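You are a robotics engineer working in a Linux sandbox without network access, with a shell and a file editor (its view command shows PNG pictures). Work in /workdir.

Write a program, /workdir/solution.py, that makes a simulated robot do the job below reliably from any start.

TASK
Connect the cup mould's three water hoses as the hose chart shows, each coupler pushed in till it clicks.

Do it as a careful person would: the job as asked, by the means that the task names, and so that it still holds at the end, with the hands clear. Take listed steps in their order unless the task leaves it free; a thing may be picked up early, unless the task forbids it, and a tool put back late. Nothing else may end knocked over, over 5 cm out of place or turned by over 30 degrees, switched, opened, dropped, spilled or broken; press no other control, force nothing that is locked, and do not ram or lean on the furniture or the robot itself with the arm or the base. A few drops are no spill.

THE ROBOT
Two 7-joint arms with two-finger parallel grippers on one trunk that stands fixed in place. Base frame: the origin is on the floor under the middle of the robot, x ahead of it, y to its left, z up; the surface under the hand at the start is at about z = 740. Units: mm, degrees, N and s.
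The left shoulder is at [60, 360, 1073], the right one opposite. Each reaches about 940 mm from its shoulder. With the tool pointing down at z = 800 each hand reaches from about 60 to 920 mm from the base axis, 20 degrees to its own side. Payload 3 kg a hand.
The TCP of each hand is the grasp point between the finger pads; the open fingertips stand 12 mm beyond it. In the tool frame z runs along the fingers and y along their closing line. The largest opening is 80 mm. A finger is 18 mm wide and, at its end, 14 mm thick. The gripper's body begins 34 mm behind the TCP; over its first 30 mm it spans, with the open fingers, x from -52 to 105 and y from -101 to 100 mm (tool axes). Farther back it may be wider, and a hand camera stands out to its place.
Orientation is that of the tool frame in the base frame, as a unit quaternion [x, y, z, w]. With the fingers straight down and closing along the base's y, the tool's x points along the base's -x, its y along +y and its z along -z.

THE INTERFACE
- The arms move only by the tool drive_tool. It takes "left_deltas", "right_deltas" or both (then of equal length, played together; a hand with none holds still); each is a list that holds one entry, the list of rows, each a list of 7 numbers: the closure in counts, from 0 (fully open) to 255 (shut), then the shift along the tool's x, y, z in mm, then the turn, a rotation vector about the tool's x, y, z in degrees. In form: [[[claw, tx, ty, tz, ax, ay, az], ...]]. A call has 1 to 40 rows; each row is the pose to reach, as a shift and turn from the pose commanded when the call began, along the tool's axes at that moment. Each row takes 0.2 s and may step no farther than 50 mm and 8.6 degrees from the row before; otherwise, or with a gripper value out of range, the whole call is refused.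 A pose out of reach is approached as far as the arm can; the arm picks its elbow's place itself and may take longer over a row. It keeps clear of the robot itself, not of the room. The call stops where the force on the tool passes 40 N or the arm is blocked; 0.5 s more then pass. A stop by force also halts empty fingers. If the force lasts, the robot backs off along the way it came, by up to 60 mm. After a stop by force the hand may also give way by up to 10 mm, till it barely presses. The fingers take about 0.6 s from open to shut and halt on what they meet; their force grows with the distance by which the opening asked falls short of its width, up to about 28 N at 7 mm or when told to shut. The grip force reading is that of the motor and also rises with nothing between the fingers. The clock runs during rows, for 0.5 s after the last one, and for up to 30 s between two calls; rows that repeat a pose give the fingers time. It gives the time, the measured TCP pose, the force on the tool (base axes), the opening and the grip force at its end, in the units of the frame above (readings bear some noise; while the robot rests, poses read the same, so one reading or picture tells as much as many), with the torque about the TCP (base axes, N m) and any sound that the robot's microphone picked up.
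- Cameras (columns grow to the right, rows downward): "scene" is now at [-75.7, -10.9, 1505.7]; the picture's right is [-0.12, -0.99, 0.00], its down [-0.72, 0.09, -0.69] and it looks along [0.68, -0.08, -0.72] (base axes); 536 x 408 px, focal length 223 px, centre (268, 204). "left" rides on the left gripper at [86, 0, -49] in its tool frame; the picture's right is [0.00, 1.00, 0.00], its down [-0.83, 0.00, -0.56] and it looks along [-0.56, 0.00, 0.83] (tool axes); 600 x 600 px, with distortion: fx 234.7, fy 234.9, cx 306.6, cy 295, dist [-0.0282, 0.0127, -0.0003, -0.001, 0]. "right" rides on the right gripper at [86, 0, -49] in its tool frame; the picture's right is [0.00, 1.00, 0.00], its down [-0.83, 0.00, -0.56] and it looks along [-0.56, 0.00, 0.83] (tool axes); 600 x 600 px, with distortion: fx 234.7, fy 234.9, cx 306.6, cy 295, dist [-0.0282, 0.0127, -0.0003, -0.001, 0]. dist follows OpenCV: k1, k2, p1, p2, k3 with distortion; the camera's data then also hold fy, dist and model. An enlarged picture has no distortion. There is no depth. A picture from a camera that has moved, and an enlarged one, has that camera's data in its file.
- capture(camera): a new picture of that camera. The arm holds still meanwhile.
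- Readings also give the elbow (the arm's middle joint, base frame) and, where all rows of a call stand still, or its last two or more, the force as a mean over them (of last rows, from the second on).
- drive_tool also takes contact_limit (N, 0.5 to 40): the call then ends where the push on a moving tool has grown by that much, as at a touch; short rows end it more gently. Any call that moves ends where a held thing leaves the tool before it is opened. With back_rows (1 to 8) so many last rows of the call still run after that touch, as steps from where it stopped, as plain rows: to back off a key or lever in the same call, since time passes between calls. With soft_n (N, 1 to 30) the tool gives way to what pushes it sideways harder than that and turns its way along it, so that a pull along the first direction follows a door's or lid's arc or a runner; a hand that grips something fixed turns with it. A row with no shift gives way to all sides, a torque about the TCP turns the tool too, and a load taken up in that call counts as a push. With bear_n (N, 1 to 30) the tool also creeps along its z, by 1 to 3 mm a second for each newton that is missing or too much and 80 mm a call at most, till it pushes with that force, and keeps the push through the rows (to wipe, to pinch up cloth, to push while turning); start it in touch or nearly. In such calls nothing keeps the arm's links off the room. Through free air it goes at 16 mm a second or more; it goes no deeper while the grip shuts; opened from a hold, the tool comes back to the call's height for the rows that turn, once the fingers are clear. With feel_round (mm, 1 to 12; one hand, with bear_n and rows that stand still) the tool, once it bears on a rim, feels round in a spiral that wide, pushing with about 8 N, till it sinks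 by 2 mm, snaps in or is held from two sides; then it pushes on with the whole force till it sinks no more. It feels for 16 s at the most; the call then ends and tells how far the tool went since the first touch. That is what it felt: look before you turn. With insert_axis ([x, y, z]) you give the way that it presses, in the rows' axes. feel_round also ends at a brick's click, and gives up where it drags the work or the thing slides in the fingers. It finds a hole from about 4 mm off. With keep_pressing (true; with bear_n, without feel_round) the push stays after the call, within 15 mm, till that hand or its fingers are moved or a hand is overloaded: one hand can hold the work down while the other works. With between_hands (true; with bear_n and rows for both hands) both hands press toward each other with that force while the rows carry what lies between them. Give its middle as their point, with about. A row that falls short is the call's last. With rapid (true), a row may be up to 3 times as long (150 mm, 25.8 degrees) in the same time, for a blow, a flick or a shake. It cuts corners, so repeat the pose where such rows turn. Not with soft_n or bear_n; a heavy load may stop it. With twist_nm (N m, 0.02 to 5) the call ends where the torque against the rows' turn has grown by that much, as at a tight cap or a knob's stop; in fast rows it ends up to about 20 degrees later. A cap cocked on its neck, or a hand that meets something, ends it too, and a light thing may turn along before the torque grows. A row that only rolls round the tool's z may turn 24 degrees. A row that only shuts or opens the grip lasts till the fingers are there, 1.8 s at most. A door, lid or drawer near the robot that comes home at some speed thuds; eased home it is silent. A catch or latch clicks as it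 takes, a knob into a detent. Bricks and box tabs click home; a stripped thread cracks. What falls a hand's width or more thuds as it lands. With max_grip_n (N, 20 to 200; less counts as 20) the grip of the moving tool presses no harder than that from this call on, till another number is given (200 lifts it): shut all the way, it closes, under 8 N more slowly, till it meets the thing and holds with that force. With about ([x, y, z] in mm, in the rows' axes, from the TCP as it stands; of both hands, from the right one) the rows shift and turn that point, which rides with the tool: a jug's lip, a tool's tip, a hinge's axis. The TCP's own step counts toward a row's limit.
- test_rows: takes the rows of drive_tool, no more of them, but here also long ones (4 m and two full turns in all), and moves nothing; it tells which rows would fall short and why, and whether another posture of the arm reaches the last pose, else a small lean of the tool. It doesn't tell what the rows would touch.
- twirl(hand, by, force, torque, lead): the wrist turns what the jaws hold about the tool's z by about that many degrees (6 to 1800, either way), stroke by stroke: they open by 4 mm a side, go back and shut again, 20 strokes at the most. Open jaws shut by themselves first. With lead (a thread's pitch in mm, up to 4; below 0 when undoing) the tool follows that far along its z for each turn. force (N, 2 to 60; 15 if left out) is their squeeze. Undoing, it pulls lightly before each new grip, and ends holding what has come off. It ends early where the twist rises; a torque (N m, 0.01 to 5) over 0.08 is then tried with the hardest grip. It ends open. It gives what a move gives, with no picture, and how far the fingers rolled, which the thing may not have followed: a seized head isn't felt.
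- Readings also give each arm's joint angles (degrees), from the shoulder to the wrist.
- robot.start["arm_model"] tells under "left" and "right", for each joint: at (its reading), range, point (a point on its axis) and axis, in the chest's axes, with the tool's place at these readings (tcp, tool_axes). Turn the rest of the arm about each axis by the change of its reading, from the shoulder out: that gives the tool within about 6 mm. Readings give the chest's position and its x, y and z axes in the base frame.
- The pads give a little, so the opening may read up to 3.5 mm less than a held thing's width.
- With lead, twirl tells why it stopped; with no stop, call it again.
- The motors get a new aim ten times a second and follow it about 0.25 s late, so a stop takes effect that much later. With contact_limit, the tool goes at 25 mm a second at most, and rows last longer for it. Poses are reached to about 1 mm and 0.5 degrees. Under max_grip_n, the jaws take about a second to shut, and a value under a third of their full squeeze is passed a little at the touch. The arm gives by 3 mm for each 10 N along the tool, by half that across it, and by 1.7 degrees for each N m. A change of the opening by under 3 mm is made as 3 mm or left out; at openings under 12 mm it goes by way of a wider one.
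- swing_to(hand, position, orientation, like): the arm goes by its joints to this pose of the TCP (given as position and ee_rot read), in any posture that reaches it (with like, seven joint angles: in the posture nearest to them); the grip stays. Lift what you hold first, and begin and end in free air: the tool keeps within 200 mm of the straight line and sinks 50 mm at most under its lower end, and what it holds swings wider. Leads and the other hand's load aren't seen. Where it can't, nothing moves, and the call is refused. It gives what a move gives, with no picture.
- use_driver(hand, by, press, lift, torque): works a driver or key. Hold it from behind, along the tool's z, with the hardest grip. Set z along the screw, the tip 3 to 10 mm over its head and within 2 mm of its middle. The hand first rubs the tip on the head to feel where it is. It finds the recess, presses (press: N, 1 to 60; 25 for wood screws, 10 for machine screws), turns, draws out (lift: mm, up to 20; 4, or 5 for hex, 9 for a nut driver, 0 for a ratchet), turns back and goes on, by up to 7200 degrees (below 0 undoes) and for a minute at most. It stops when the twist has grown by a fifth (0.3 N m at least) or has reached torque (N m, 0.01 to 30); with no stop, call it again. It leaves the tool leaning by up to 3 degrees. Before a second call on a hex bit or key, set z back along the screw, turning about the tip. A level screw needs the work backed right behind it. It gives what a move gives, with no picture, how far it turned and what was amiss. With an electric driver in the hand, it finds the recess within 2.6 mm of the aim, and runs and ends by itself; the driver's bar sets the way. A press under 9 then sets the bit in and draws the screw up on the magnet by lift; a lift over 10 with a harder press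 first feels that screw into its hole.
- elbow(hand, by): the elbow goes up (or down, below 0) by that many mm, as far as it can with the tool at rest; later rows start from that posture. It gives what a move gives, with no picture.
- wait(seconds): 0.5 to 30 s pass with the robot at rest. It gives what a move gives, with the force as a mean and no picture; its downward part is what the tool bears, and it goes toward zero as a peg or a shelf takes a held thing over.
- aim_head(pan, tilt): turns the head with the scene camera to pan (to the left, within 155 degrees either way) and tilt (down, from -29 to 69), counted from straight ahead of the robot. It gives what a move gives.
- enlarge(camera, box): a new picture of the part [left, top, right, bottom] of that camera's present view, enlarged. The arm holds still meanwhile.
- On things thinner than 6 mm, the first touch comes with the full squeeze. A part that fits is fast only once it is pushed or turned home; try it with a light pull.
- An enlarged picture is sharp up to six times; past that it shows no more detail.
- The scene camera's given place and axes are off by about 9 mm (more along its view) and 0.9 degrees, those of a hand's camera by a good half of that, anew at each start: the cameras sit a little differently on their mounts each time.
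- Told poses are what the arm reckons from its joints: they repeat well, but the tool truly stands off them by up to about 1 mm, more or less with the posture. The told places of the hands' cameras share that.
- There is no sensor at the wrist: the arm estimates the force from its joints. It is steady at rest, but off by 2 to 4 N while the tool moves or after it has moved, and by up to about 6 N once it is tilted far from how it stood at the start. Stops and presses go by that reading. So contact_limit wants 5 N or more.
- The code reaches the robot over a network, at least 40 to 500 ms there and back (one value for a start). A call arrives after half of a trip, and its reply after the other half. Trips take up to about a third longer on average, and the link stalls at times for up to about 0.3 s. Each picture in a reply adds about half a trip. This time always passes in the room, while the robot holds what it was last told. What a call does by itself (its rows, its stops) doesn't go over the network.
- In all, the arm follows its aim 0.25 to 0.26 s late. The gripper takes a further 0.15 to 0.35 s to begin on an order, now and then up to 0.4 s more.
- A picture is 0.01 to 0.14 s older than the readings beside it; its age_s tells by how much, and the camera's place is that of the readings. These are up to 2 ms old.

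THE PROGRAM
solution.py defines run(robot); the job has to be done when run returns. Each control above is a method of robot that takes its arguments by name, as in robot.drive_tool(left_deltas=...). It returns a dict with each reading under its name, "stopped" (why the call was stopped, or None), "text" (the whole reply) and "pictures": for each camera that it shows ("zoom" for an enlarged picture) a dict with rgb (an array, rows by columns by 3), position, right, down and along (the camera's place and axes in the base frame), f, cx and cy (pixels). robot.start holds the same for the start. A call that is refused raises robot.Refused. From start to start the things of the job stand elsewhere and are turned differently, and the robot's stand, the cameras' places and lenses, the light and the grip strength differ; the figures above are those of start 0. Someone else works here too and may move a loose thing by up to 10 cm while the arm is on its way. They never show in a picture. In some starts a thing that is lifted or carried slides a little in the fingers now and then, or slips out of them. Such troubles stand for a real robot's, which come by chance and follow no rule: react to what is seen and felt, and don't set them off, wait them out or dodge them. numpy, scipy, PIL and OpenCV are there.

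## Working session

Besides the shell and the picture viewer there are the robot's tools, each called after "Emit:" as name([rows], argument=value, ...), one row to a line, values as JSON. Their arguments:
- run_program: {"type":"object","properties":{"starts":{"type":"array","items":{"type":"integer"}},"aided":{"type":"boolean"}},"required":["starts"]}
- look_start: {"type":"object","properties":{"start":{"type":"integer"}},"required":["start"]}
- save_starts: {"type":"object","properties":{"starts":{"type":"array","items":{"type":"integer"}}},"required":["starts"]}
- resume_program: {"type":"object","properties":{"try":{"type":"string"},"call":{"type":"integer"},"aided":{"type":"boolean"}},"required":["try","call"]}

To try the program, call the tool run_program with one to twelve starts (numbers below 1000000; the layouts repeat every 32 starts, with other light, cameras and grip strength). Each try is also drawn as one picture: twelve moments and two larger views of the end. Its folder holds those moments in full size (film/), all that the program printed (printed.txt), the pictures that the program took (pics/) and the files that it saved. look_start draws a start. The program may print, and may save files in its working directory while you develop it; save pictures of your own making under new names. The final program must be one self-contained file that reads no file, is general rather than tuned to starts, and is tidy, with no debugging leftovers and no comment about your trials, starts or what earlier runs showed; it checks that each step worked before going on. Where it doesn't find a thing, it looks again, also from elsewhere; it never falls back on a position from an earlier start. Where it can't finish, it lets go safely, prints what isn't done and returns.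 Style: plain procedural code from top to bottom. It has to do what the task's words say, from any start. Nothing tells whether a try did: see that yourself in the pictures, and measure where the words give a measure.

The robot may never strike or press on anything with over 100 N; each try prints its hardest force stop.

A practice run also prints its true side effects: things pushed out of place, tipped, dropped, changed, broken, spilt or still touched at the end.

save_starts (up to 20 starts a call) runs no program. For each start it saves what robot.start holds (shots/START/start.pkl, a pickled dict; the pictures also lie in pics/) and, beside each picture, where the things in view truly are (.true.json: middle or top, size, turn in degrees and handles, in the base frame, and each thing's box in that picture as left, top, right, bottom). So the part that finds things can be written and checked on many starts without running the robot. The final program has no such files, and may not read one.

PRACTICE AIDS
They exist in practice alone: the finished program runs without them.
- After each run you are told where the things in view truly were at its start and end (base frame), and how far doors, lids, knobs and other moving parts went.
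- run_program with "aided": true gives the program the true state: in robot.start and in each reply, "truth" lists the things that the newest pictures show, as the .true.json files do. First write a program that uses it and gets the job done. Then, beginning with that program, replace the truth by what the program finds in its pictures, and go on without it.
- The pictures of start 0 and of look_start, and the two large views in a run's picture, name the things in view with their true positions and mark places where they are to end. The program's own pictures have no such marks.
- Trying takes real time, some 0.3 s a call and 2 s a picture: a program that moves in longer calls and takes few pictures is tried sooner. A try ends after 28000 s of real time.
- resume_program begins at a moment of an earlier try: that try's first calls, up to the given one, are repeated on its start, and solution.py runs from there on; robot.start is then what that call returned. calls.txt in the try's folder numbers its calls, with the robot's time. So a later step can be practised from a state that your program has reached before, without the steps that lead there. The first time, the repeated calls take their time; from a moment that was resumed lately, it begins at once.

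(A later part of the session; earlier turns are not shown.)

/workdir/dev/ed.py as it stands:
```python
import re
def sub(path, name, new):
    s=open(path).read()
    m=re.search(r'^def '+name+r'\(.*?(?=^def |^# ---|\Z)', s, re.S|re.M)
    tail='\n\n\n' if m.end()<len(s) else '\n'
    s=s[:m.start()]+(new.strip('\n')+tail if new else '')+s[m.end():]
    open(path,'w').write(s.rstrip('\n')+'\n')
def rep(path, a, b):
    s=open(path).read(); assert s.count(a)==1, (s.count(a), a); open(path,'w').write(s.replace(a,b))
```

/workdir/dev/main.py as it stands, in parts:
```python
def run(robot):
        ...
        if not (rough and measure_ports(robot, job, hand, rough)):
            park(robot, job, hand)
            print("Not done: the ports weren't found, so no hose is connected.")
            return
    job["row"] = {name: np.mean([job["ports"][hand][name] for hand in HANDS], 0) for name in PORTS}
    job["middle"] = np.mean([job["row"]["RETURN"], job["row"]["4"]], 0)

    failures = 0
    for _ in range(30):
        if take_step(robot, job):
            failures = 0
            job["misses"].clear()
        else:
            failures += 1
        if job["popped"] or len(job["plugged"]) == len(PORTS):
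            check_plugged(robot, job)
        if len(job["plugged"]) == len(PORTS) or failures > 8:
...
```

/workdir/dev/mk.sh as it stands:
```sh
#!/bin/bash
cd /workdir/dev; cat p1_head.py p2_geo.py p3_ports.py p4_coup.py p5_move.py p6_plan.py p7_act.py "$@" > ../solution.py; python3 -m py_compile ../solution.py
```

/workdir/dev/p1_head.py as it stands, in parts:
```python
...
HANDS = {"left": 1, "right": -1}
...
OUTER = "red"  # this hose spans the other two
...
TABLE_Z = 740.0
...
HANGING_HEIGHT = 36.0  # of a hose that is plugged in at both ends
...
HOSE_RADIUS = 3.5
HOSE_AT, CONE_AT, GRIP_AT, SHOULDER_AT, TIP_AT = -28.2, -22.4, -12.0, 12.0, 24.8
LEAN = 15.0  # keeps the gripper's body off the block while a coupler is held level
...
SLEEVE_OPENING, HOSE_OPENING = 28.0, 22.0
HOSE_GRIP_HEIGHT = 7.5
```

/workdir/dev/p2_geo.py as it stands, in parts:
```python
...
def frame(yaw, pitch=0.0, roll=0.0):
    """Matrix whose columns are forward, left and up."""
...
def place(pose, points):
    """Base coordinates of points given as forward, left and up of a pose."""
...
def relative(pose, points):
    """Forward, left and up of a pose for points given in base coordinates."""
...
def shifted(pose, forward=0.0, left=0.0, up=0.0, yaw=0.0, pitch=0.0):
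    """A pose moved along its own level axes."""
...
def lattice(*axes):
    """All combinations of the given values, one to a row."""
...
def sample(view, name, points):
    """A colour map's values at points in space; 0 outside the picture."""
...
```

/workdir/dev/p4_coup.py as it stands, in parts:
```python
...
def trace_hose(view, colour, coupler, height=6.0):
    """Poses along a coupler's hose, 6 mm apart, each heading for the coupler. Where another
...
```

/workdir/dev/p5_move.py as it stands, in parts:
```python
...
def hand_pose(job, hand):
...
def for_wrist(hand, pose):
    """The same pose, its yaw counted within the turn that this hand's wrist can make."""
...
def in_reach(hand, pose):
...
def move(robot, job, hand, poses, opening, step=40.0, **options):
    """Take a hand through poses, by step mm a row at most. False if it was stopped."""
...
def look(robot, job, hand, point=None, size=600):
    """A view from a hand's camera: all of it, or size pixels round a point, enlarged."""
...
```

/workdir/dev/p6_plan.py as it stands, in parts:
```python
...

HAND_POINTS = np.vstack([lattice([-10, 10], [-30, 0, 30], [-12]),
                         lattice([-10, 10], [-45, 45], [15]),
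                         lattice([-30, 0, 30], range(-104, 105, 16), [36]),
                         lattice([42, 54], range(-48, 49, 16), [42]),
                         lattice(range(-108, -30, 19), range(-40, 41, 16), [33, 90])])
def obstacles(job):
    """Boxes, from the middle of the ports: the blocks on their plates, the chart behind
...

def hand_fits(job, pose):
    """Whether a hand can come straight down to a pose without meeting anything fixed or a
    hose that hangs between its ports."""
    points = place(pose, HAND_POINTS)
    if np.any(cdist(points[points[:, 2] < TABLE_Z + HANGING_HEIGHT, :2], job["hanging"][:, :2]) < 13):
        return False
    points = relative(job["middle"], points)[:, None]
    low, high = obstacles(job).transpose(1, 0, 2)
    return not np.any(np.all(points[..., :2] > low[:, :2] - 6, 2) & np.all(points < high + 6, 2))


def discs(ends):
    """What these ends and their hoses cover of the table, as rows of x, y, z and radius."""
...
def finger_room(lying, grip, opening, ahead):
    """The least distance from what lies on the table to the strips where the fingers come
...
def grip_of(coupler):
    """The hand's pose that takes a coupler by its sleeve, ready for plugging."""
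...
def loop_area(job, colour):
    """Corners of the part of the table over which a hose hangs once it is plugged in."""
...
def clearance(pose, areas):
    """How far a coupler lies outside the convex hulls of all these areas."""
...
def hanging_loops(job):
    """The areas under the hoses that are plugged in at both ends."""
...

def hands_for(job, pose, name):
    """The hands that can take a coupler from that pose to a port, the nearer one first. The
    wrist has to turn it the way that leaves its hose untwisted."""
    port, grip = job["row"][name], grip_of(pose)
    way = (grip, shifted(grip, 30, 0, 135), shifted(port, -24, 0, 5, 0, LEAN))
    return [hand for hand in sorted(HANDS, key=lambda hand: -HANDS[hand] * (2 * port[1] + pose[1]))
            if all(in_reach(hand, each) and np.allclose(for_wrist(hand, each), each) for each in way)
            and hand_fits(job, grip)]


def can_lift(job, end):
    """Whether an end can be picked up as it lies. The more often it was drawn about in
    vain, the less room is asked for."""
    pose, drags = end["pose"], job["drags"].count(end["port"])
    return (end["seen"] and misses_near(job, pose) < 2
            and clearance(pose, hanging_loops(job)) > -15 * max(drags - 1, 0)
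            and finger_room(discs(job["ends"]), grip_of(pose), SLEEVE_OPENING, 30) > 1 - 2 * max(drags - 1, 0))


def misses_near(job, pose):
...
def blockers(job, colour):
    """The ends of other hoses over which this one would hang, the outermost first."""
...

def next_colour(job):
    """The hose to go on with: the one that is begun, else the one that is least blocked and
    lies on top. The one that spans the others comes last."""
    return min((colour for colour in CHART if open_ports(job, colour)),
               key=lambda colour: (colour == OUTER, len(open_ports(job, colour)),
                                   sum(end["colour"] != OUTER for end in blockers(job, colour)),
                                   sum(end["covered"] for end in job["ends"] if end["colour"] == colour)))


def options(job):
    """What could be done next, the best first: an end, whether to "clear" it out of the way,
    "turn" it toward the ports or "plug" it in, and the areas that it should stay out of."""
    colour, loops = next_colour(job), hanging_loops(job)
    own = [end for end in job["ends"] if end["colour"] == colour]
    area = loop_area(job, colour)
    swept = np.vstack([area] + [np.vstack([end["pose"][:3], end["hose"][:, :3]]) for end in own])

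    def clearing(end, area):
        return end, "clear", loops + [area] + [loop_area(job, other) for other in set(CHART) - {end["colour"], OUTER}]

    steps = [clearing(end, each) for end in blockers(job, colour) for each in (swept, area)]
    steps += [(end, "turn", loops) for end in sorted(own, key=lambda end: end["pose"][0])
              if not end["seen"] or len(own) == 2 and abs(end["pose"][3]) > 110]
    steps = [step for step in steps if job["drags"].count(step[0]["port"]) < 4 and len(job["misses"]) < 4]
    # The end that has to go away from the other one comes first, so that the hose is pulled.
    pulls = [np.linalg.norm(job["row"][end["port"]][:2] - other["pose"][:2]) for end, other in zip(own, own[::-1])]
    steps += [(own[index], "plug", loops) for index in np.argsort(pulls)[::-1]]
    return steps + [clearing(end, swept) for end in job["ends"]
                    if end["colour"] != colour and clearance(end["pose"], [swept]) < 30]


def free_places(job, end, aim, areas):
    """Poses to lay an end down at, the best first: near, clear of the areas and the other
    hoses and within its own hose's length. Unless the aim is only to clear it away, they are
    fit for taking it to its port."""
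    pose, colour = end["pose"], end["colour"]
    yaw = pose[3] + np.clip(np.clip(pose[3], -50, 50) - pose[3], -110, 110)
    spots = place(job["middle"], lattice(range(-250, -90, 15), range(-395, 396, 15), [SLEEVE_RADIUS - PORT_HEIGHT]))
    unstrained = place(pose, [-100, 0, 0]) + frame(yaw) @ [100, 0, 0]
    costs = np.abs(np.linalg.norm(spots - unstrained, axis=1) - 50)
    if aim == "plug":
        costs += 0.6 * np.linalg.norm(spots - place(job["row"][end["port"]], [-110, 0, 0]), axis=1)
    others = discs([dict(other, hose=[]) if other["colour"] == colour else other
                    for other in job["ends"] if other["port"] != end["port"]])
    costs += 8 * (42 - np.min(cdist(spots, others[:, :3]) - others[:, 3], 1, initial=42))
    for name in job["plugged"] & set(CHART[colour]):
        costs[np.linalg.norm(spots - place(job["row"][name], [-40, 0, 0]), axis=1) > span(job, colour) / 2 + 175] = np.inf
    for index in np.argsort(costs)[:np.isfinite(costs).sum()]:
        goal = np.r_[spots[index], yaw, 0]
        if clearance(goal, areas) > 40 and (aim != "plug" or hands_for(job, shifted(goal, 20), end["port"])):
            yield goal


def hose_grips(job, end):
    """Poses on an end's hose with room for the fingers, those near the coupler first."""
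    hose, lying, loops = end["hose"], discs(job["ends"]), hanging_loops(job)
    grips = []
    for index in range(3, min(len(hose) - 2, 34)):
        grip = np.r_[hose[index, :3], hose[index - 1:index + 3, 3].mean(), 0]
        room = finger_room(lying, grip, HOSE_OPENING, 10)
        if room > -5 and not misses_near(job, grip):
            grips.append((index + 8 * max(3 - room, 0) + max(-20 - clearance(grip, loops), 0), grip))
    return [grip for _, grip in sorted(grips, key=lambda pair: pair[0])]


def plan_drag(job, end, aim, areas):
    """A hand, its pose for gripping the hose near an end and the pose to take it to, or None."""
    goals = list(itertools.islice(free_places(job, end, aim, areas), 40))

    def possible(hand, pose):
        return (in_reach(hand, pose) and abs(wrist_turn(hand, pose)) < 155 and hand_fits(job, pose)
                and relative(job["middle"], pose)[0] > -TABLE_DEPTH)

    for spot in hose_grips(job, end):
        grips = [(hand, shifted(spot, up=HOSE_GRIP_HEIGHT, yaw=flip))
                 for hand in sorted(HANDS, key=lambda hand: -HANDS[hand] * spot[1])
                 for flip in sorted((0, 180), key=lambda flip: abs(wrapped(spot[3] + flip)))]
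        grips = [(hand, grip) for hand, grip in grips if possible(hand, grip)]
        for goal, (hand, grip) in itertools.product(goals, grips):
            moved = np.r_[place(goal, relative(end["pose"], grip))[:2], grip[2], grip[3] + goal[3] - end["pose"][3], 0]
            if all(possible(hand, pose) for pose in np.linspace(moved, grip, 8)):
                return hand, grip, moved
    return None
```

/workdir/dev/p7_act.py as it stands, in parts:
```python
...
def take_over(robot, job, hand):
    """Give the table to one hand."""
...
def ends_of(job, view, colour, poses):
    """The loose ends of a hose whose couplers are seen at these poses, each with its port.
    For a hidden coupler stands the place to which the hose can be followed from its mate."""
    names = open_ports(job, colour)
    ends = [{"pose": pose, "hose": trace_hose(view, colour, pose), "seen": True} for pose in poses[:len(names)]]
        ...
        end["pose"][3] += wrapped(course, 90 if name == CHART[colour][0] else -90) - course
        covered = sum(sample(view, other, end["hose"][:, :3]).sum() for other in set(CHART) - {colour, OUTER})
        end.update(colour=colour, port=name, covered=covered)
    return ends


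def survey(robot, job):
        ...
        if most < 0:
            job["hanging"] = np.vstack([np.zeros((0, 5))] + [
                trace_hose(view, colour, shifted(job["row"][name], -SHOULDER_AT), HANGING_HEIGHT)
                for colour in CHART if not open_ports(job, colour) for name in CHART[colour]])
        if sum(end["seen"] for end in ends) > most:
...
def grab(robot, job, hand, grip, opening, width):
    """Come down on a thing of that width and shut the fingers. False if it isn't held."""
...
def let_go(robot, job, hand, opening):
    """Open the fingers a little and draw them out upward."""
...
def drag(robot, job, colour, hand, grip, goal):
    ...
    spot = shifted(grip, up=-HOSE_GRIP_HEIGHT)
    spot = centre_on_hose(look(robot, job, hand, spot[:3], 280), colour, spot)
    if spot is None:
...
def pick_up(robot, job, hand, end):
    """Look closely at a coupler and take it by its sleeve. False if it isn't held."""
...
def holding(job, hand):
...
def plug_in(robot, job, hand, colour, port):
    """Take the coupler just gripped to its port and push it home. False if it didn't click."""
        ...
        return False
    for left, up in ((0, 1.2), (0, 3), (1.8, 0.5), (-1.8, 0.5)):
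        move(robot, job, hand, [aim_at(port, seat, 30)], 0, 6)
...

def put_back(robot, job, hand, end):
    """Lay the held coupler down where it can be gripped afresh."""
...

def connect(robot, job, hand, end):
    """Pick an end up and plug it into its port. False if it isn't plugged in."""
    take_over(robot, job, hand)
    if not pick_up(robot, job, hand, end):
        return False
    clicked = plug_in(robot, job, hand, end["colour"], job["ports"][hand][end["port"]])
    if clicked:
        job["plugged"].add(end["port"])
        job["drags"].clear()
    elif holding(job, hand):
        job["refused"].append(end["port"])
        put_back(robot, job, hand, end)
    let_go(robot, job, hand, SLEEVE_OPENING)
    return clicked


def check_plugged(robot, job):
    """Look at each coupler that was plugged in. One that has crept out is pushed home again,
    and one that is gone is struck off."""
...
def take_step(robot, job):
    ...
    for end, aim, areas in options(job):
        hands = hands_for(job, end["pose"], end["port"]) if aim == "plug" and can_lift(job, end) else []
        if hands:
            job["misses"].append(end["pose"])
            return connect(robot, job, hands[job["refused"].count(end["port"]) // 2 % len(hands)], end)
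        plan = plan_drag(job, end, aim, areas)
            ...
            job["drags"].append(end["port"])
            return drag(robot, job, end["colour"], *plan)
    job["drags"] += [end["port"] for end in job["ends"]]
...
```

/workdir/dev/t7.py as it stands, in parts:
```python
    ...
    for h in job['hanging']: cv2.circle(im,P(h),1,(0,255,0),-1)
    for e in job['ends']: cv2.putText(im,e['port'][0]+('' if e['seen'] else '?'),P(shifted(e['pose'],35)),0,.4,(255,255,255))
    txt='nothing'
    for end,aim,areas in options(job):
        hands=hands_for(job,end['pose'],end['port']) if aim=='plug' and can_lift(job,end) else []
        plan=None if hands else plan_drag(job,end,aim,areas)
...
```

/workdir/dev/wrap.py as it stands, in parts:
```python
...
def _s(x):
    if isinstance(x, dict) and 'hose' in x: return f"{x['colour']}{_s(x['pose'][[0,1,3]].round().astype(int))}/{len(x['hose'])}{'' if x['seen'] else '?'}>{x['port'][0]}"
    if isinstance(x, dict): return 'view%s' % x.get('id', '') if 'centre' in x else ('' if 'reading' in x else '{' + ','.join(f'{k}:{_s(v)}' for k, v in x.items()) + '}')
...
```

View /workdir/v/a.png

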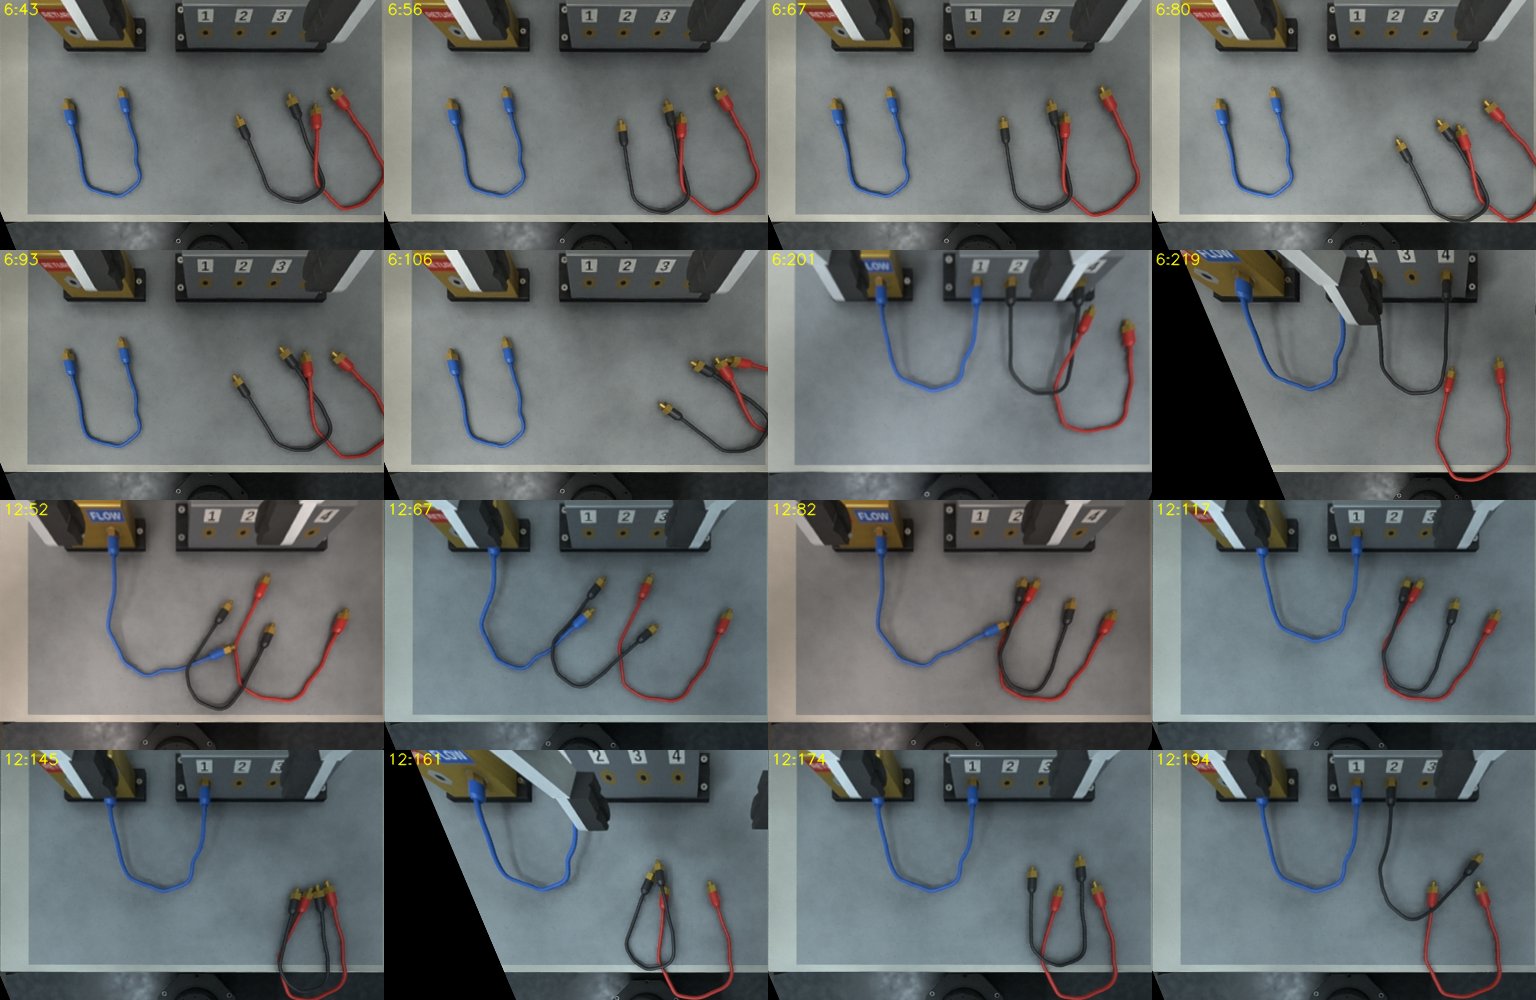

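```bash
cd /workdir/dev && python3 - <<'EOF'
from ed import *
sub('p4_coup.py','centre_on_hose','''
def centre_on_hose(views, colour, guess, eye):
    """The pose on a hose's middle line near a guess, or None. The guess was seen from eye,
    and the hose may stand off the table anywhere along that line of sight."""
    sight = (eye - guess[:3]) / (eye - guess[:3])[2]
    shifts, turns = lattice(range(-9, 10), range(-4, 80, 2)), lattice(range(-30, 31, 5), range(-36, 37, 9))
    middles = guess[:3] + shifts @ [frame(guess[3])[:, 1], sight]
    band = lattice([-2, 0, 2, -6.5, 6.5], range(-14, 15, 7), [0])[:, [1, 0, 2]].reshape(5, -1, 3)
    points = middles[:, None, None, None] + [band @ frame(guess[3] + yaw, pitch).T for yaw, pitch in turns]
    ridge = np.mean([sample(view, colour, points).mean(-1) @ [0.35, 0.3, 0.35, -0.3, -0.3] for view in views], 0)
    middle, turn = np.unravel_index(np.argmax(ridge - shifts[:, 1:] / 800), ridge.shape)
    return np.r_[middles[middle], guess[3] + turns[turn, 0], 0] if ridge[middle, turn] > 0.5 else None
''')
sub('p6_plan.py','hand_fits','''
def hand_fits(job, pose):
    """Whether a hand can come straight down to a pose without meeting anything fixed, and
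    its fingers without meeting a hose that hangs from a port."""
    if np.any(cdist(place(pose, FINGER_POINTS)[:, :2], job["hanging"][:, :2]) < 10):
        return False
    points = relative(job["middle"], place(pose, HAND_POINTS))[:, None]
    low, high = obstacles(job).transpose(1, 0, 2)
    return not np.any(np.all(points[..., :2] > low[:, :2] - 6, 2) & np.all(points < high + 6, 2))
''')
rep('p6_plan.py','HAND_POINTS = np.vstack','FINGER_POINTS = lattice([-6, 6], range(-26, 27, 13), [5])\nHAND_POINTS = np.vstack')
sub('p6_plan.py','hands_for','''
def hands_for(job, pose, name=None):
    """The hands that can take a coupler from that pose, and to a port if one is named; the
    nearer one first. The wrist has to turn it the way that leaves its hose untwisted."""
    grip = grip_of(pose)
    goal = shifted(job["row"][name], -24, 0, 5, 0, LEAN) if name else grip
    return [hand for hand in sorted(HANDS, key=lambda hand: -HANDS[hand] * (2 * goal[1] + pose[1]))
            if all(in_reach(hand, each) and np.allclose(for_wrist(hand, each), each)
                   for each in (grip, shifted(grip, 30, 0, 135), goal)) and hand_fits(job, grip)]
''')
sub('p6_plan.py','next_colour','''
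def next_colour(job):
    """The hose to go on with: the one that is begun, else the one that is least blocked and
    lies on top. The one that spans the others comes last."""
    return min((colour for colour in CHART if open_ports(job, colour)),
               key=lambda colour: (colour == OUTER, len(open_ports(job, colour)),
                                   sum(end["colour"] != OUTER for end in blockers(job, colour)),
                                   sum(len(end["under"] - {OUTER}) for end in job["ends"] if end["colour"] == colour)))
''')
sub('p6_plan.py','options','''
def options(job):
    """What could be done next, the best first: an end, whether to "turn" it toward the ports,
    "clear" it out of the way or "plug" it in, and the areas that it should stay out of."""
    colour, loops = next_colour(job), hanging_loops(job)
    own = [end for end in job["ends"] if end["colour"] == colour]
    loose, area = len(own) == 2, loop_area(job, colour)
    swept = np.vstack([area] + [np.vstack([end["pose"][:3], end["hose"][:, :3]]) for end in own])

    def clearing(end, area):
        return end, "clear", loops + [area] + [loop_area(job, other) for other in set(CHART) - {end["colour"], OUTER}]

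    steps = [(end, "turn", loops) for end in sorted(own, key=lambda end: end["pose"][0])
             if loose and end["seen"] and abs(end["pose"][3]) > 110]
    steps += [clearing(end, each) for end in blockers(job, colour) for each in (swept, area)
              if not (loose and colour in end["under"])]  # it would carry the hose along
    steps = [step for step in steps if job["drags"].count(step[0]["port"]) < 4 and len(job["misses"]) < 4]

    # An end goes first if its port leads it away from its mate; else the hose would cross itself.
    leads = [side * (job["row"][end["port"]][1] - mate["pose"][1]) - 1000 * (not end["seen"])
             for side, end, mate in zip((1, -1), own, own[::-1])]
    plugs = [(own[index], "plug", loops) for index in np.argsort(leads)[::-1]]
    safe = 2 if min(leads, default=0) > 40 or len(job["drags"]) > 12 else 1
    return steps + plugs[:safe] + [clearing(end, swept) for end in job["ends"]
                                   if end["colour"] != colour and clearance(end["pose"], [swept]) < 30]
''')
rep('p6_plan.py','''    if aim == "plug":
        costs += 0.6''','''    costs += np.maximum(-relative(job["middle"], spots)[:, 0] - (120 if aim == "turn" else 200), 0) * 1.5
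    if aim == "plug":
        costs += 0.6''')
rep('p6_plan.py','''    goals = list(itertools.islice(free_places(job, end, aim, areas), 40))
''','''    goals = list(free_places(job, end, aim, areas))
    goals = goals[:20] + goals[20:260:6]
''')
rep('p7_act.py','''        covered = sum(sample(view, other, end["hose"][:, :3]).sum() for other in set(CHART) - {colour, OUTER})
        end.update(colour=colour, port=name, covered=covered)
''','''        shown = {other: sample(view, other, end["hose"][:, :3]) for other in CHART}
        under = {other for other in CHART if np.max(shown[other] - shown[colour]) > 0.2}
        end.update(colour=colour, port=name, under=under, eye=view["at"])
''')
rep('p7_act.py','''                trace_hose(view, colour, shifted(job["row"][name], -SHOULDER_AT), HANGING_HEIGHT)
                for colour in CHART if not open_ports(job, colour) for name in CHART[colour]])''',
'''                trace_hose(view, colour, shifted(job["row"][name], -SHOULDER_AT), HANGING_HEIGHT)
                [:15 if open_ports(job, colour) else 50] for colour in CHART for name in job["plugged"] & set(CHART[colour])])''')
sub('p7_act.py','drag','''
def drag(robot, job, end, hand, grip, goal):
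    """Take a hose near its end and draw it to a goal. False if it didn't get there."""
    take_over(robot, job, hand)
    spot, views = shifted(grip, up=-HOSE_GRIP_HEIGHT), []
    for left in (-35, 35):
        move(robot, job, hand, [shifted(grip, 40, left, 135)], 80)
        views.append(look(robot, job, hand, spot[:3], 320))
    spot = centre_on_hose(views, end["colour"], spot, end["eye"])
    if spot is None:
        return False
    grip = shifted(spot, up=max(grip[2] - spot[2], 2))
    move(robot, job, hand, [shifted(grip, up=110)], HOSE_OPENING)
    if not grab(robot, job, hand, grip, HOSE_OPENING, 2 * HOSE_RADIUS):
        return False
    lift = 8 if clearance(end["pose"], hanging_loops(job)) < 0 else 24 if end["seen"] else 70
    arrived = move(robot, job, hand, [shifted(grip, up=0.7 * lift), shifted(goal, up=lift)], 0, 12)
    pose = hand_pose(job, hand)
    move(robot, job, hand, [shifted(pose, up=goal[2] + 2 - pose[2])], 0, 4, contact_limit=8)
    let_go(robot, job, hand, SLEEVE_OPENING)
    return arrived
''')
sub('p7_act.py','put_back','''
def put_down(robot, job, hand, end):
    """Lay the held coupler down where it can be gripped afresh and taken to its port."""
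    pose = hand_pose(job, hand)
    goals = (grip_of(goal) for goal in free_places(job, dict(end, pose=pose), "plug", hanging_loops(job)))
    grip = next((goal for goal in goals if in_reach(hand, goal) and hand_fits(job, goal)), grip_of(end["pose"]))
    clear = shifted(pose, -25) if relative(job["middle"], pose)[0] > -50 else pose
    high = [np.r_[each[:2], TABLE_Z + 95, each[3], LEAN] for each in (clear, grip)]
    if move(robot, job, hand, [clear, *high, shifted(grip, up=30)], 0, 12):
        move(robot, job, hand, [shifted(grip, up=2)], 0, 4, contact_limit=8)
''')
sub('p7_act.py','connect','''
def connect(robot, job, hand, end):
    """Pick an end up and plug it in or, if this hand can't reach its port, lay it ready for
    the other. False if that failed."""
    name = end["port"]
    reaches = hand in hands_for(job, end["pose"], name)
    take_over(robot, job, hand)
    if not pick_up(robot, job, hand, end):
        return False
    if reaches and plug_in(robot, job, hand, end["colour"], job["ports"][hand][name]):
        job["plugged"].add(name)
        job["drags"].clear()
    elif holding(job, hand):
        job["put down"].append(name)
        put_down(robot, job, hand, end)
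    let_go(robot, job, hand, SLEEVE_OPENING)
    return name in job["plugged"] or not reaches
''')
rep('p7_act.py','''        hands = hands_for(job, end["pose"], end["port"]) if aim == "plug" and can_lift(job, end) else []
        if hands:
''','''        hands = hands_for(job, end["pose"], end["port"]) or hands_for(job, end["pose"])
        if aim == "plug" and hands and can_lift(job, end):
''')
rep('p7_act.py','job["refused"].count','job["put down"].count')
rep('p7_act.py','drag(robot, job, end["colour"], *plan)','drag(robot, job, end, *plan)')
rep('p7_act.py','((0, 1.2), (0, 3), (1.8, 0.5), (-1.8, 0.5))','((0, 1.3), (0, -0.8), (0, 3.2), (-1.8, 1), (1.8, 1))')
rep('main.py','"refused"','"put down"')
rep('main.py','range(30)','range(40)')
rep('wrap.py',"{'' if x['seen'] else '?'}>","{'' if x['seen'] else '?'}{''.join('_'+c[2] for c in x['under'])}>")
EOF
sed -i "s/hands=hands_for(job,end\['pose'\],end\['port'\]) if/hands=(hands_for(job,end['pose'],end['port']) or hands_for(job,end['pose'])) if/; s/('' if e\['seen'\] else '?')/('' if e['seen'] else '?')+''.join(c[2] for c in e['under'])/" t7.py
./mk.sh main.py wrap.py; python3 t7.py 014_start0:30,153 014_start1:281,296 014_start6:30 014_start12:30,117 014_start15:30 014_start17:30 014_start22:30,216,256
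```

```text
(no output)
```

View /workdir/v/a.png

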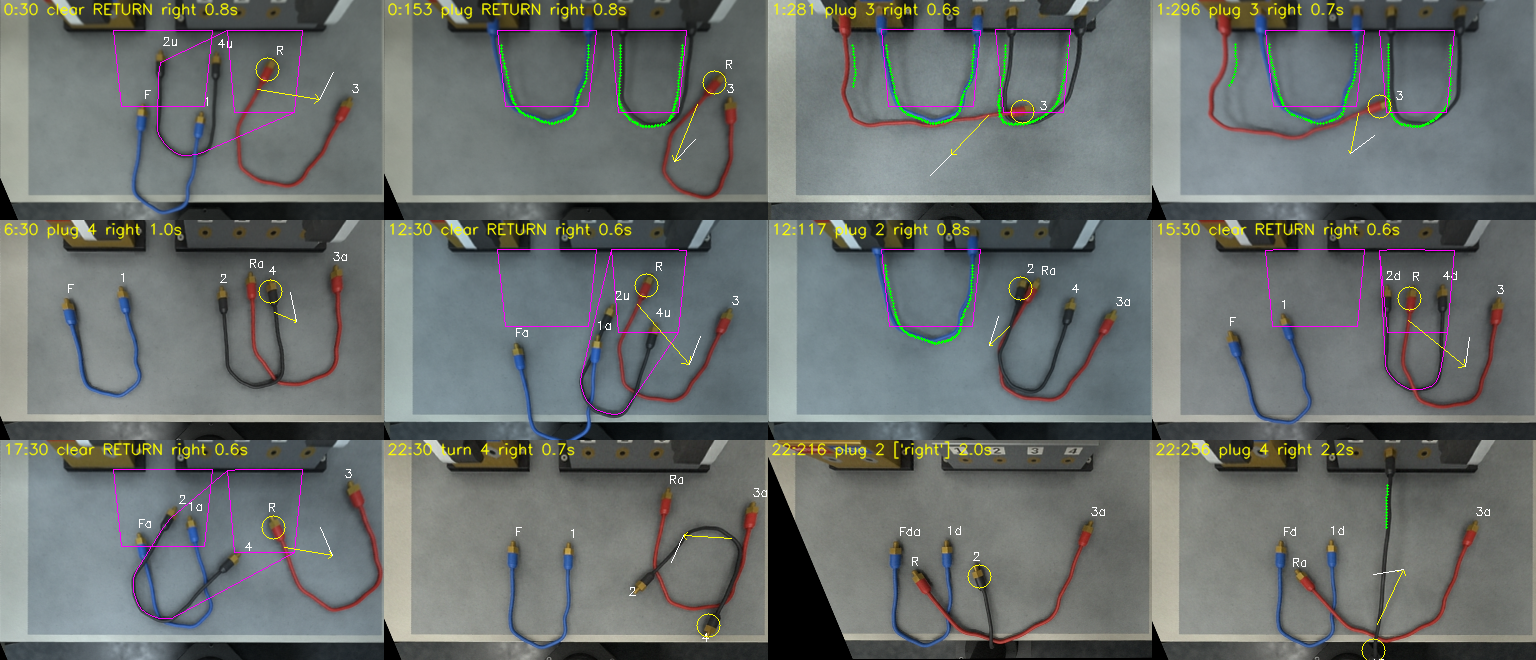

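```bash
cd /workdir/dev && python3 - <<'EOF'
from ed import *
rep('p6_plan.py','def hose_grips(job, end):','def hose_grips(job, end, farthest):')
rep('p6_plan.py','min(len(hose) - 2, 34)','min(len(hose) - 2, farthest)')
rep('p6_plan.py','hose_grips(job, end):\n        grips','hose_grips(job, end, 15 if aim == "turn" else 34):\n        grips')
sub('p6_plan.py','can_lift','''
def can_lift(job, end):
    """Whether an end can be picked up as it lies: not from under a loop, with room for the
    fingers and nothing across its nipple. Less is asked if it was drawn about in vain."""
    pose, lying, slack = end["pose"], discs(job["ends"]), max(job["drags"].count(end["port"]) - 1, 0)
    beside, ahead = (finger_room(lying, grip_of(pose), SLEEVE_OPENING, reach) + 2 * slack for reach in (10, 30))
    return (end["seen"] and misses_near(job, pose) < 2 and beside > 0 and ahead > -6
            and clearance(pose, hanging_loops(job)) > -15 * slack)
''')
EOF
./mk.sh main.py wrap.py
```

```text
(no output)
```

Emit:
run_program(starts=[0,1,6,12,22,2,14,18,20,23], aided=true)

```text
start 0: the program ran to its end; ended at 496 s after 262 calls; force stops 0; side effects: none; picture: runs/015_start0/film.png
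truly, at the start (base frame, mm): blue hose middle [484.0, 64.0, 746.0]; blue coupler middle [604.0, 106.0, 749.0], turned -7.0 degrees; blue coupler middle [589.0, -9.0, 750.0], turned 176.0 degrees; black hose middle [595.0, 18.0, 745.0]; black coupler middle [710.0, 69.0, 749.0], turned -2.0 degrees; black coupler middle [706.0, -41.0, 749.0], turned -1.0 degrees; red hose middle [544.0, -162.0, 745.0]; red coupler middle [697.0, -145.0, 749.0], turned -22.0 degrees; red coupler middle [619.0, -296.0, 749.0], turned -41.0 degrees; steel dowel middle [640.0, -605.0, 768.0], turned -90.0 degrees; steel dowel middle [696.0, -605.0, 768.0], turned -90.0 degrees; finger pad middle [558.0, -616.0, 755.0], turned -90.0 degrees; dowel block middle [668.0, -605.0, 751.0], turned -90.0 degrees
truly, at the end (base frame, mm): blue hose middle [656.0, 65.0, 773.0]; blue coupler middle [764.0, 148.0, 790.0], turned -76.0 degrees; blue coupler middle [764.0, -19.0, 790.0], turned 87.0 degrees; black hose middle [653.0, -140.0, 774.0]; black coupler middle [764.0, -80.0, 790.0], turned -86.0 degrees; black coupler middle [765.0, -200.0, 790.0], turned -61.0 degrees; red hose middle [667.0, 36.0, 781.0]; red coupler middle [764.0, 212.0, 790.0], turned -87.0 degrees; red coupler middle [764.0, -139.0, 790.0], turned 58.0 degrees; steel dowel middle [640.0, -605.0, 768.0], turned -90.0 degrees; steel dowel middle [696.0, -605.0, 768.0], turned -90.0 degrees; dowel block middle [668.0, -605.0, 751.0], turned -90.0 degrees; finger pad middle [558.0, -616.0, 755.0], turned -90.0 degrees; gripper finger middle [558.0, -728.0, 780.0], turned 90.0 degrees; riser block middle [598.0, 770.0, 762.0], turned -90.0 degrees; riser block middle [598.0, 845.0, 762.0], turned -90.0 degrees
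All three hoses are connected.

start 1: the program ran to its end; ended at 416 s after 221 calls; force stops 0; side effects: none; picture: runs/015_start1/film.png
truly, at the start (base frame, mm): blue hose middle [521.0, 245.0, 745.0]; blue coupler middle [646.0, 263.0, 749.0], turned -17.0 degrees; blue coupler middle [613.0, 159.0, 749.0], turned -19.0 degrees; black hose middle [512.0, 138.0, 748.0]; black coupler middle [617.0, 102.0, 750.0], turned -121.0 degrees; black coupler middle [623.0, 133.0, 749.0], turned -144.0 degrees; red hose middle [499.0, -95.0, 745.0]; red coupler middle [652.0, -92.0, 749.0], turned -33.0 degrees; red coupler middle [561.0, -234.0, 749.0], turned -32.0 degrees
truly, at the end (base frame, mm): blue hose middle [606.0, 64.0, 775.0]; blue coupler middle [714.0, 148.0, 790.0], turned -88.0 degrees; blue coupler middle [714.0, -20.0, 790.0], turned -75.0 degrees; black hose middle [603.0, -139.0, 778.0]; black coupler middle [715.0, -200.0, 790.0], turned -119.0 degrees; black coupler middle [715.0, -80.0, 790.0], turned 91.0 degrees; red hose middle [616.0, 35.0, 784.0]; red coupler middle [714.0, 212.0, 790.0], turned -87.0 degrees; red coupler middle [714.0, -139.0, 790.0], turned 90.0 degrees; steel dowel middle [646.0, -605.0, 768.0], turned -90.0 degrees; steel dowel middle [590.0, -605.0, 768.0], turned -90.0 degrees; dowel block middle [618.0, -605.0, 751.0], turned -90.0 degrees; finger pad middle [508.0, -616.0, 755.0], turned -90.0 degrees; gripper finger middle [508.0, -728.0, 780.0], turned 90.0 degrees; riser block middle [548.0, 770.0, 762.0], turned -90.0 degrees; locating ring middle [703.0, 817.0, 745.0], turned -90.0 degrees
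All three hoses are connected.

start 6: the program ran to its end; ended at 349 s after 201 calls; force stops 0; side effects: none; picture: runs/015_start6/film.png
truly, at the start (base frame, mm): blue hose middle [504.0, 221.0, 745.0]; blue coupler middle [603.0, 299.0, 749.0], turned 13.0 degrees; blue coupler middle [626.0, 191.0, 749.0], turned 10.0 degrees; black hose middle [523.0, -70.0, 747.0]; black coupler middle [627.0, -5.0, 749.0], turned -9.0 degrees; black coupler middle [643.0, -103.0, 749.0], turned -30.0 degrees; red hose middle [535.0, -157.0, 745.0]; red coupler middle [656.0, -62.0, 749.0], turned 7.0 degrees; red coupler middle [670.0, -231.0, 749.0], turned -8.0 degrees
truly, at the end (base frame, mm): blue hose middle [606.0, 114.0, 772.0]; blue coupler middle [714.0, 198.0, 790.0], turned -81.0 degrees; blue coupler middle [714.0, 30.0, 790.0], turned -68.0 degrees; black hose middle [602.0, -91.0, 773.0]; black coupler middle [714.0, -30.0, 790.0], turned -88.0 degrees; black coupler middle [713.0, -151.0, 790.0], turned -79.0 degrees; red hose middle [617.0, 85.0, 781.0]; red coupler middle [714.0, 261.0, 790.0], turned -87.0 degrees; red coupler middle [714.0, -90.0, 790.0], turned -70.0 degrees; steel dowel middle [646.0, -555.0, 768.0], turned -90.0 degrees; steel dowel middle [590.0, -555.0, 768.0], turned -90.0 degrees; dowel block middle [618.0, -555.0, 751.0], turned -90.0 degrees; finger pad middle [508.0, -566.0, 755.0], turned -90.0 degrees; gripper finger middle [508.0, -679.0, 780.0], turned 90.0 degrees; riser block middle [548.0, 820.0, 762.0], turned -90.0 degrees; gripper finger middle [508.0, -861.0, 780.0], turned -90.0 degrees
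All three hoses are connected.

start 12: the program ran to its end; ended at 474 s after 234 calls; force stops 0; side effects: none; picture: runs/015_start12/film.png
truly, at the start (base frame, mm): blue hose middle [411.0, -12.0, 745.0]; blue coupler middle [515.0, 71.0, 749.0], turned 28.0 degrees; blue coupler middle [529.0, -83.0, 757.0], turned -19.0 degrees; black hose middle [469.0, -112.0, 749.0]; black coupler middle [594.0, -107.0, 749.0], turned -95.0 degrees; black coupler middle [557.0, -195.0, 750.0], turned 166.0 degrees; red hose middle [503.0, -209.0, 745.0]; red coupler middle [655.0, -183.0, 749.0], turned -24.0 degrees; red coupler middle [586.0, -338.0, 749.0], turned -24.0 degrees; hose chart middle [937.0, -70.0, 873.0], turned -90.0 degrees
truly, at the end (base frame, mm): blue hose middle [606.0, 14.0, 773.0]; blue coupler middle [714.0, 98.0, 790.0], turned -73.0 degrees; blue coupler middle [715.0, -70.0, 790.0], turned 87.0 degrees; black hose middle [603.0, -190.0, 774.0]; black coupler middle [715.0, -130.0, 790.0], turned -88.0 degrees; black coupler middle [713.0, -250.0, 790.0], turned -75.0 degrees; red hose middle [617.0, -14.0, 781.0]; red coupler middle [714.0, 162.0, 790.0], turned -83.0 degrees; red coupler middle [714.0, -189.0, 790.0], turned -90.0 degrees; steel dowel middle [646.0, -655.0, 768.0], turned -90.0 degrees; steel dowel middle [590.0, -655.0, 768.0], turned -90.0 degrees; dowel block middle [618.0, -655.0, 751.0], turned -90.0 degrees; finger pad middle [508.0, -666.0, 755.0], turned -90.0 degrees; riser block middle [548.0, 720.0, 762.0], turned -90.0 degrees; locating ring middle [703.0, 767.0, 745.0], turned -90.0 degrees; riser block middle [548.0, 795.0, 762.0], turned -90.0 degrees
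All three hoses are connected.

start 22: the program ran to its end; ended at 1148 s after 697 calls; force stops 0; side effects: none; picture: runs/015_start22/film.png
truly, at the start (base frame, mm): blue hose middle [444.0, 29.0, 745.0]; blue coupler middle [559.0, 80.0, 749.0], turned -2.0 degrees; blue coupler middle [556.0, -30.0, 749.0], turned -3.0 degrees; black hose middle [553.0, -308.0, 749.0]; black coupler middle [502.0, -179.0, 749.0], turned 149.0 degrees; black coupler middle [417.0, -315.0, 749.0], turned -141.0 degrees; red hose middle [525.0, -289.0, 745.0]; red coupler middle [665.0, -224.0, 749.0], turned -30.0 degrees; red coupler middle [638.0, -393.0, 749.0], turned -11.0 degrees; steel dowel middle [590.0, -655.0, 768.0], turned -90.0 degrees
truly, at the end (base frame, mm): blue hose middle [605.0, 13.0, 776.0]; blue coupler middle [714.0, 98.0, 790.0], turned -87.0 degrees; blue coupler middle [714.0, -70.0, 790.0], turned -81.0 degrees; black hose middle [603.0, -189.0, 773.0]; black coupler middle [714.0, -130.0, 790.0], turned -80.0 degrees; black coupler middle [714.0, -250.0, 790.0], turned 86.0 degrees; red hose middle [618.0, -14.0, 789.0]; red coupler middle [714.0, -189.0, 790.0], turned 87.0 degrees; red coupler middle [714.0, 161.0, 790.0], turned -89.0 degrees; steel dowel middle [646.0, -655.0, 768.0], turned -90.0 degrees; steel dowel middle [590.0, -655.0, 768.0], turned -90.0 degrees; dowel block middle [618.0, -655.0, 751.0], turned -90.0 degrees; finger pad middle [508.0, -666.0, 755.0], turned -90.0 degrees; riser block middle [548.0, 720.0, 762.0], turned -90.0 degrees; locating ring middle [703.0, 767.0, 745.0], turned -90.0 degrees; riser block middle [548.0, 795.0, 762.0], turned -90.0 degrees
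All three hoses are connected.

start 2: the program ran to its end; ended at 351 s after 201 calls; force stops 0; side effects: none; picture: runs/015_start2/film.png
truly, at the start (base frame, mm): blue hose middle [508.0, 193.0, 745.0]; blue coupler middle [626.0, 235.0, 749.0], turned -6.0 degrees; blue coupler middle [614.0, 126.0, 749.0], turned -8.0 degrees; black hose middle [535.0, 21.0, 745.0]; black coupler middle [657.0, 51.0, 749.0], turned -12.0 degrees; black coupler middle [634.0, -57.0, 749.0], turned -11.0 degrees; red hose middle [603.0, -202.0, 745.0]; red coupler middle [731.0, -116.0, 749.0], turned 5.0 degrees; red coupler middle [732.0, -287.0, 749.0], turned -14.0 degrees
truly, at the end (base frame, mm): blue hose middle [656.0, 64.0, 773.0]; blue coupler middle [764.0, 148.0, 790.0], turned -85.0 degrees; blue coupler middle [764.0, -20.0, 790.0], turned -80.0 degrees; black hose middle [653.0, -140.0, 774.0]; black coupler middle [764.0, -80.0, 790.0], turned -88.0 degrees; black coupler middle [765.0, -200.0, 790.0], turned -89.0 degrees; red hose middle [667.0, 36.0, 781.0]; red coupler middle [764.0, 212.0, 790.0], turned -87.0 degrees; red coupler middle [764.0, -139.0, 790.0], turned -83.0 degrees; steel dowel middle [640.0, -605.0, 768.0], turned -90.0 degrees; steel dowel middle [696.0, -605.0, 768.0], turned -90.0 degrees; dowel block middle [668.0, -605.0, 751.0], turned -90.0 degrees; finger pad middle [558.0, -616.0, 755.0], turned -90.0 degrees; gripper finger middle [558.0, -728.0, 780.0], turned 90.0 degrees; riser block middle [598.0, 770.0, 762.0], turned -90.0 degrees; riser block middle [598.0, 845.0, 762.0], turned -90.0 degrees
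All three hoses are connected.

start 14: the program did not end by itself; ended at 133 s after 77 calls; force stops 0; side effects: cl black hose a is still touched; picture: runs/015_start14/film.png
truly, at the start (base frame, mm): blue hose middle [535.0, 245.0, 745.0]; blue coupler middle [651.0, 294.0, 749.0], turned -2.0 degrees; blue coupler middle [645.0, 184.0, 749.0], turned -5.0 degrees; black hose middle [444.0, -86.0, 745.0]; black coupler middle [535.0, 0.0, 749.0], turned 17.0 degrees; black coupler middle [568.0, -104.0, 749.0], turned 13.0 degrees; red hose middle [529.0, -211.0, 745.0]; red coupler middle [648.0, -113.0, 749.0], turned 8.0 degrees; red coupler middle [666.0, -282.0, 749.0], turned -5.0 degrees; hose chart middle [938.0, 35.0, 873.0], turned -88.0 degrees; steel dowel middle [590.0, -555.0, 768.0], turned -90.0 degrees; steel dowel middle [646.0, -555.0, 768.0], turned -90.0 degrees; dowel block middle [618.0, -555.0, 751.0], turned -90.0 degrees; finger pad middle [508.0, -566.0, 755.0], turned -90.0 degrees
truly, at the end (base frame, mm): blue hose middle [535.0, 245.0, 745.0]; blue coupler middle [651.0, 294.0, 749.0], turned -2.0 degrees; blue coupler middle [645.0, 184.0, 749.0], turned -5.0 degrees; black hose middle [583.0, -102.0, 776.0]; black coupler middle [672.0, -30.0, 790.0], turned -87.0 degrees; black coupler middle [714.0, -150.0, 790.0], turned -88.0 degrees; red hose middle [520.0, -280.0, 745.0]; red coupler middle [624.0, -207.0, 749.0], turned -1.0 degrees; red coupler middle [662.0, -283.0, 749.0], turned 19.0 degrees; hose chart middle [938.0, 35.0, 873.0], turned -88.0 degrees; riser block middle [548.0, 820.0, 762.0], turned -90.0 degrees

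start 18: the program ran to its end; ended at 398 s after 198 calls; force stops 0; side effects: none; picture: runs/015_start18/film.png
truly, at the start (base frame, mm): blue hose middle [461.0, 148.0, 748.0]; blue coupler middle [579.0, 186.0, 749.0], turned -34.0 degrees; blue coupler middle [569.0, 81.0, 750.0], turned -150.0 degrees; black hose middle [531.0, 57.0, 745.0]; black coupler middle [649.0, 97.0, 749.0], turned -9.0 degrees; black coupler middle [637.0, -13.0, 749.0], turned -7.0 degrees; red hose middle [478.0, -142.0, 745.0]; red coupler middle [607.0, -59.0, 749.0], turned 4.0 degrees; red coupler middle [604.0, -229.0, 749.0], turned -15.0 degrees
truly, at the end (base frame, mm): blue hose middle [606.0, 114.0, 773.0]; blue coupler middle [714.0, 198.0, 790.0], turned -88.0 degrees; blue coupler middle [714.0, 30.0, 790.0], turned -82.0 degrees; black hose middle [603.0, -90.0, 774.0]; black coupler middle [714.0, -30.0, 790.0], turned -88.0 degrees; black coupler middle [714.0, -150.0, 790.0], turned -87.0 degrees; red hose middle [617.0, 85.0, 781.0]; red coupler middle [714.0, 261.0, 790.0], turned -85.0 degrees; red coupler middle [714.0, -90.0, 790.0], turned -89.0 degrees; steel dowel middle [646.0, -555.0, 768.0], turned -90.0 degrees; steel dowel middle [590.0, -555.0, 768.0], turned -90.0 degrees; dowel block middle [618.0, -555.0, 751.0], turned -90.0 degrees; finger pad middle [508.0, -566.0, 755.0], turned -90.0 degrees; gripper finger middle [508.0, -679.0, 780.0], turned 90.0 degrees; riser block middle [548.0, 820.0, 762.0], turned -90.0 degrees; gripper finger middle [508.0, -861.0, 780.0], turned -90.0 degrees
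All three hoses are connected.

start 20: the program ran to its end; ended at 578 s after 359 calls; force stops 0; side effects: none; picture: runs/015_start20/film.png
truly, at the start (base frame, mm): blue hose middle [532.0, -60.0, 751.0]; blue coupler middle [628.0, 9.0, 750.0], turned -170.0 degrees; blue coupler middle [654.0, -65.0, 750.0], turned -158.0 degrees; black hose middle [557.0, -48.0, 745.0]; black coupler middle [680.0, -40.0, 749.0], turned -24.0 degrees; black coupler middle [641.0, -144.0, 749.0], turned -24.0 degrees; red hose middle [513.0, -373.0, 745.0]; red coupler middle [624.0, -266.0, 749.0], turned 15.0 degrees; red coupler middle [654.0, -434.0, 749.0], turned -4.0 degrees
truly, at the end (base frame, mm): blue hose middle [606.0, -35.0, 773.0]; blue coupler middle [714.0, 48.0, 790.0], turned -80.0 degrees; blue coupler middle [714.0, -120.0, 790.0], turned 88.0 degrees; black hose middle [603.0, -239.0, 773.0]; black coupler middle [714.0, -180.0, 790.0], turned -86.0 degrees; black coupler middle [714.0, -300.0, 790.0], turned -72.0 degrees; red hose middle [617.0, -64.0, 781.0]; red coupler middle [714.0, 111.0, 790.0], turned -84.0 degrees; red coupler middle [714.0, -240.0, 790.0], turned 88.0 degrees; riser block middle [548.0, 670.0, 762.0], turned -90.0 degrees; steel dowel middle [646.0, -705.0, 768.0], turned -90.0 degrees; steel dowel middle [590.0, -705.0, 768.0], turned -90.0 degrees; dowel block middle [618.0, -705.0, 751.0], turned -90.0 degrees; locating ring middle [703.0, 717.0, 745.0], turned -90.0 degrees; finger pad middle [508.0, -716.0, 755.0], turned -90.0 degrees; riser block middle [548.0, 745.0, 762.0], turned -90.0 degrees
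All three hoses are connected.

start 23: the program ran to its end; ended at 355 s after 204 calls; force stops 0; side effects: none; picture: runs/015_start23/film.png
truly, at the start (base frame, mm): blue hose middle [466.0, 126.0, 747.0]; blue coupler middle [560.0, 201.0, 749.0], turned -31.0 degrees; blue coupler middle [585.0, 123.0, 750.0], turned -122.0 degrees; black hose middle [570.0, 86.0, 745.0]; black coupler middle [680.0, 145.0, 749.0], turned 3.0 degrees; black coupler middle [685.0, 35.0, 749.0], turned 1.0 degrees; red hose middle [553.0, -59.0, 745.0]; red coupler middle [705.0, -20.0, 749.0], turned -12.0 degrees; red coupler middle [645.0, -176.0, 749.0], turned -18.0 degrees; steel dowel middle [640.0, -505.0, 768.0], turned -90.0 degrees; finger pad middle [558.0, -516.0, 755.0], turned -90.0 degrees; steel dowel middle [696.0, -505.0, 768.0], turned -90.0 degrees; dowel block middle [668.0, -505.0, 751.0], turned -90.0 degrees
truly, at the end (base frame, mm): blue hose middle [656.0, 165.0, 773.0]; blue coupler middle [764.0, 248.0, 790.0], turned -81.0 degrees; blue coupler middle [764.0, 81.0, 790.0], turned 88.0 degrees; black hose middle [653.0, -39.0, 773.0]; black coupler middle [764.0, 21.0, 789.0], turned -79.0 degrees; black coupler middle [764.0, -99.0, 790.0], turned -77.0 degrees; red hose middle [667.0, 136.0, 781.0]; red coupler middle [764.0, 312.0, 790.0], turned -87.0 degrees; red coupler middle [764.0, -39.0, 790.0], turned -90.0 degrees; steel dowel middle [640.0, -505.0, 768.0], turned -90.0 degrees; steel dowel middle [696.0, -505.0, 768.0], turned -90.0 degrees; dowel block middle [668.0, -505.0, 751.0], turned -90.0 degrees; finger pad middle [558.0, -516.0, 755.0], turned -90.0 degrees; gripper finger middle [558.0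, -628.0, 780.0], turned 90.0 degrees; gripper finger middle [558.0, -811.0, 780.0], turned -90.0 degrees; riser block middle [598.0, 870.0, 762.0], turned -90.0 degrees
All three hoses are connected.
```

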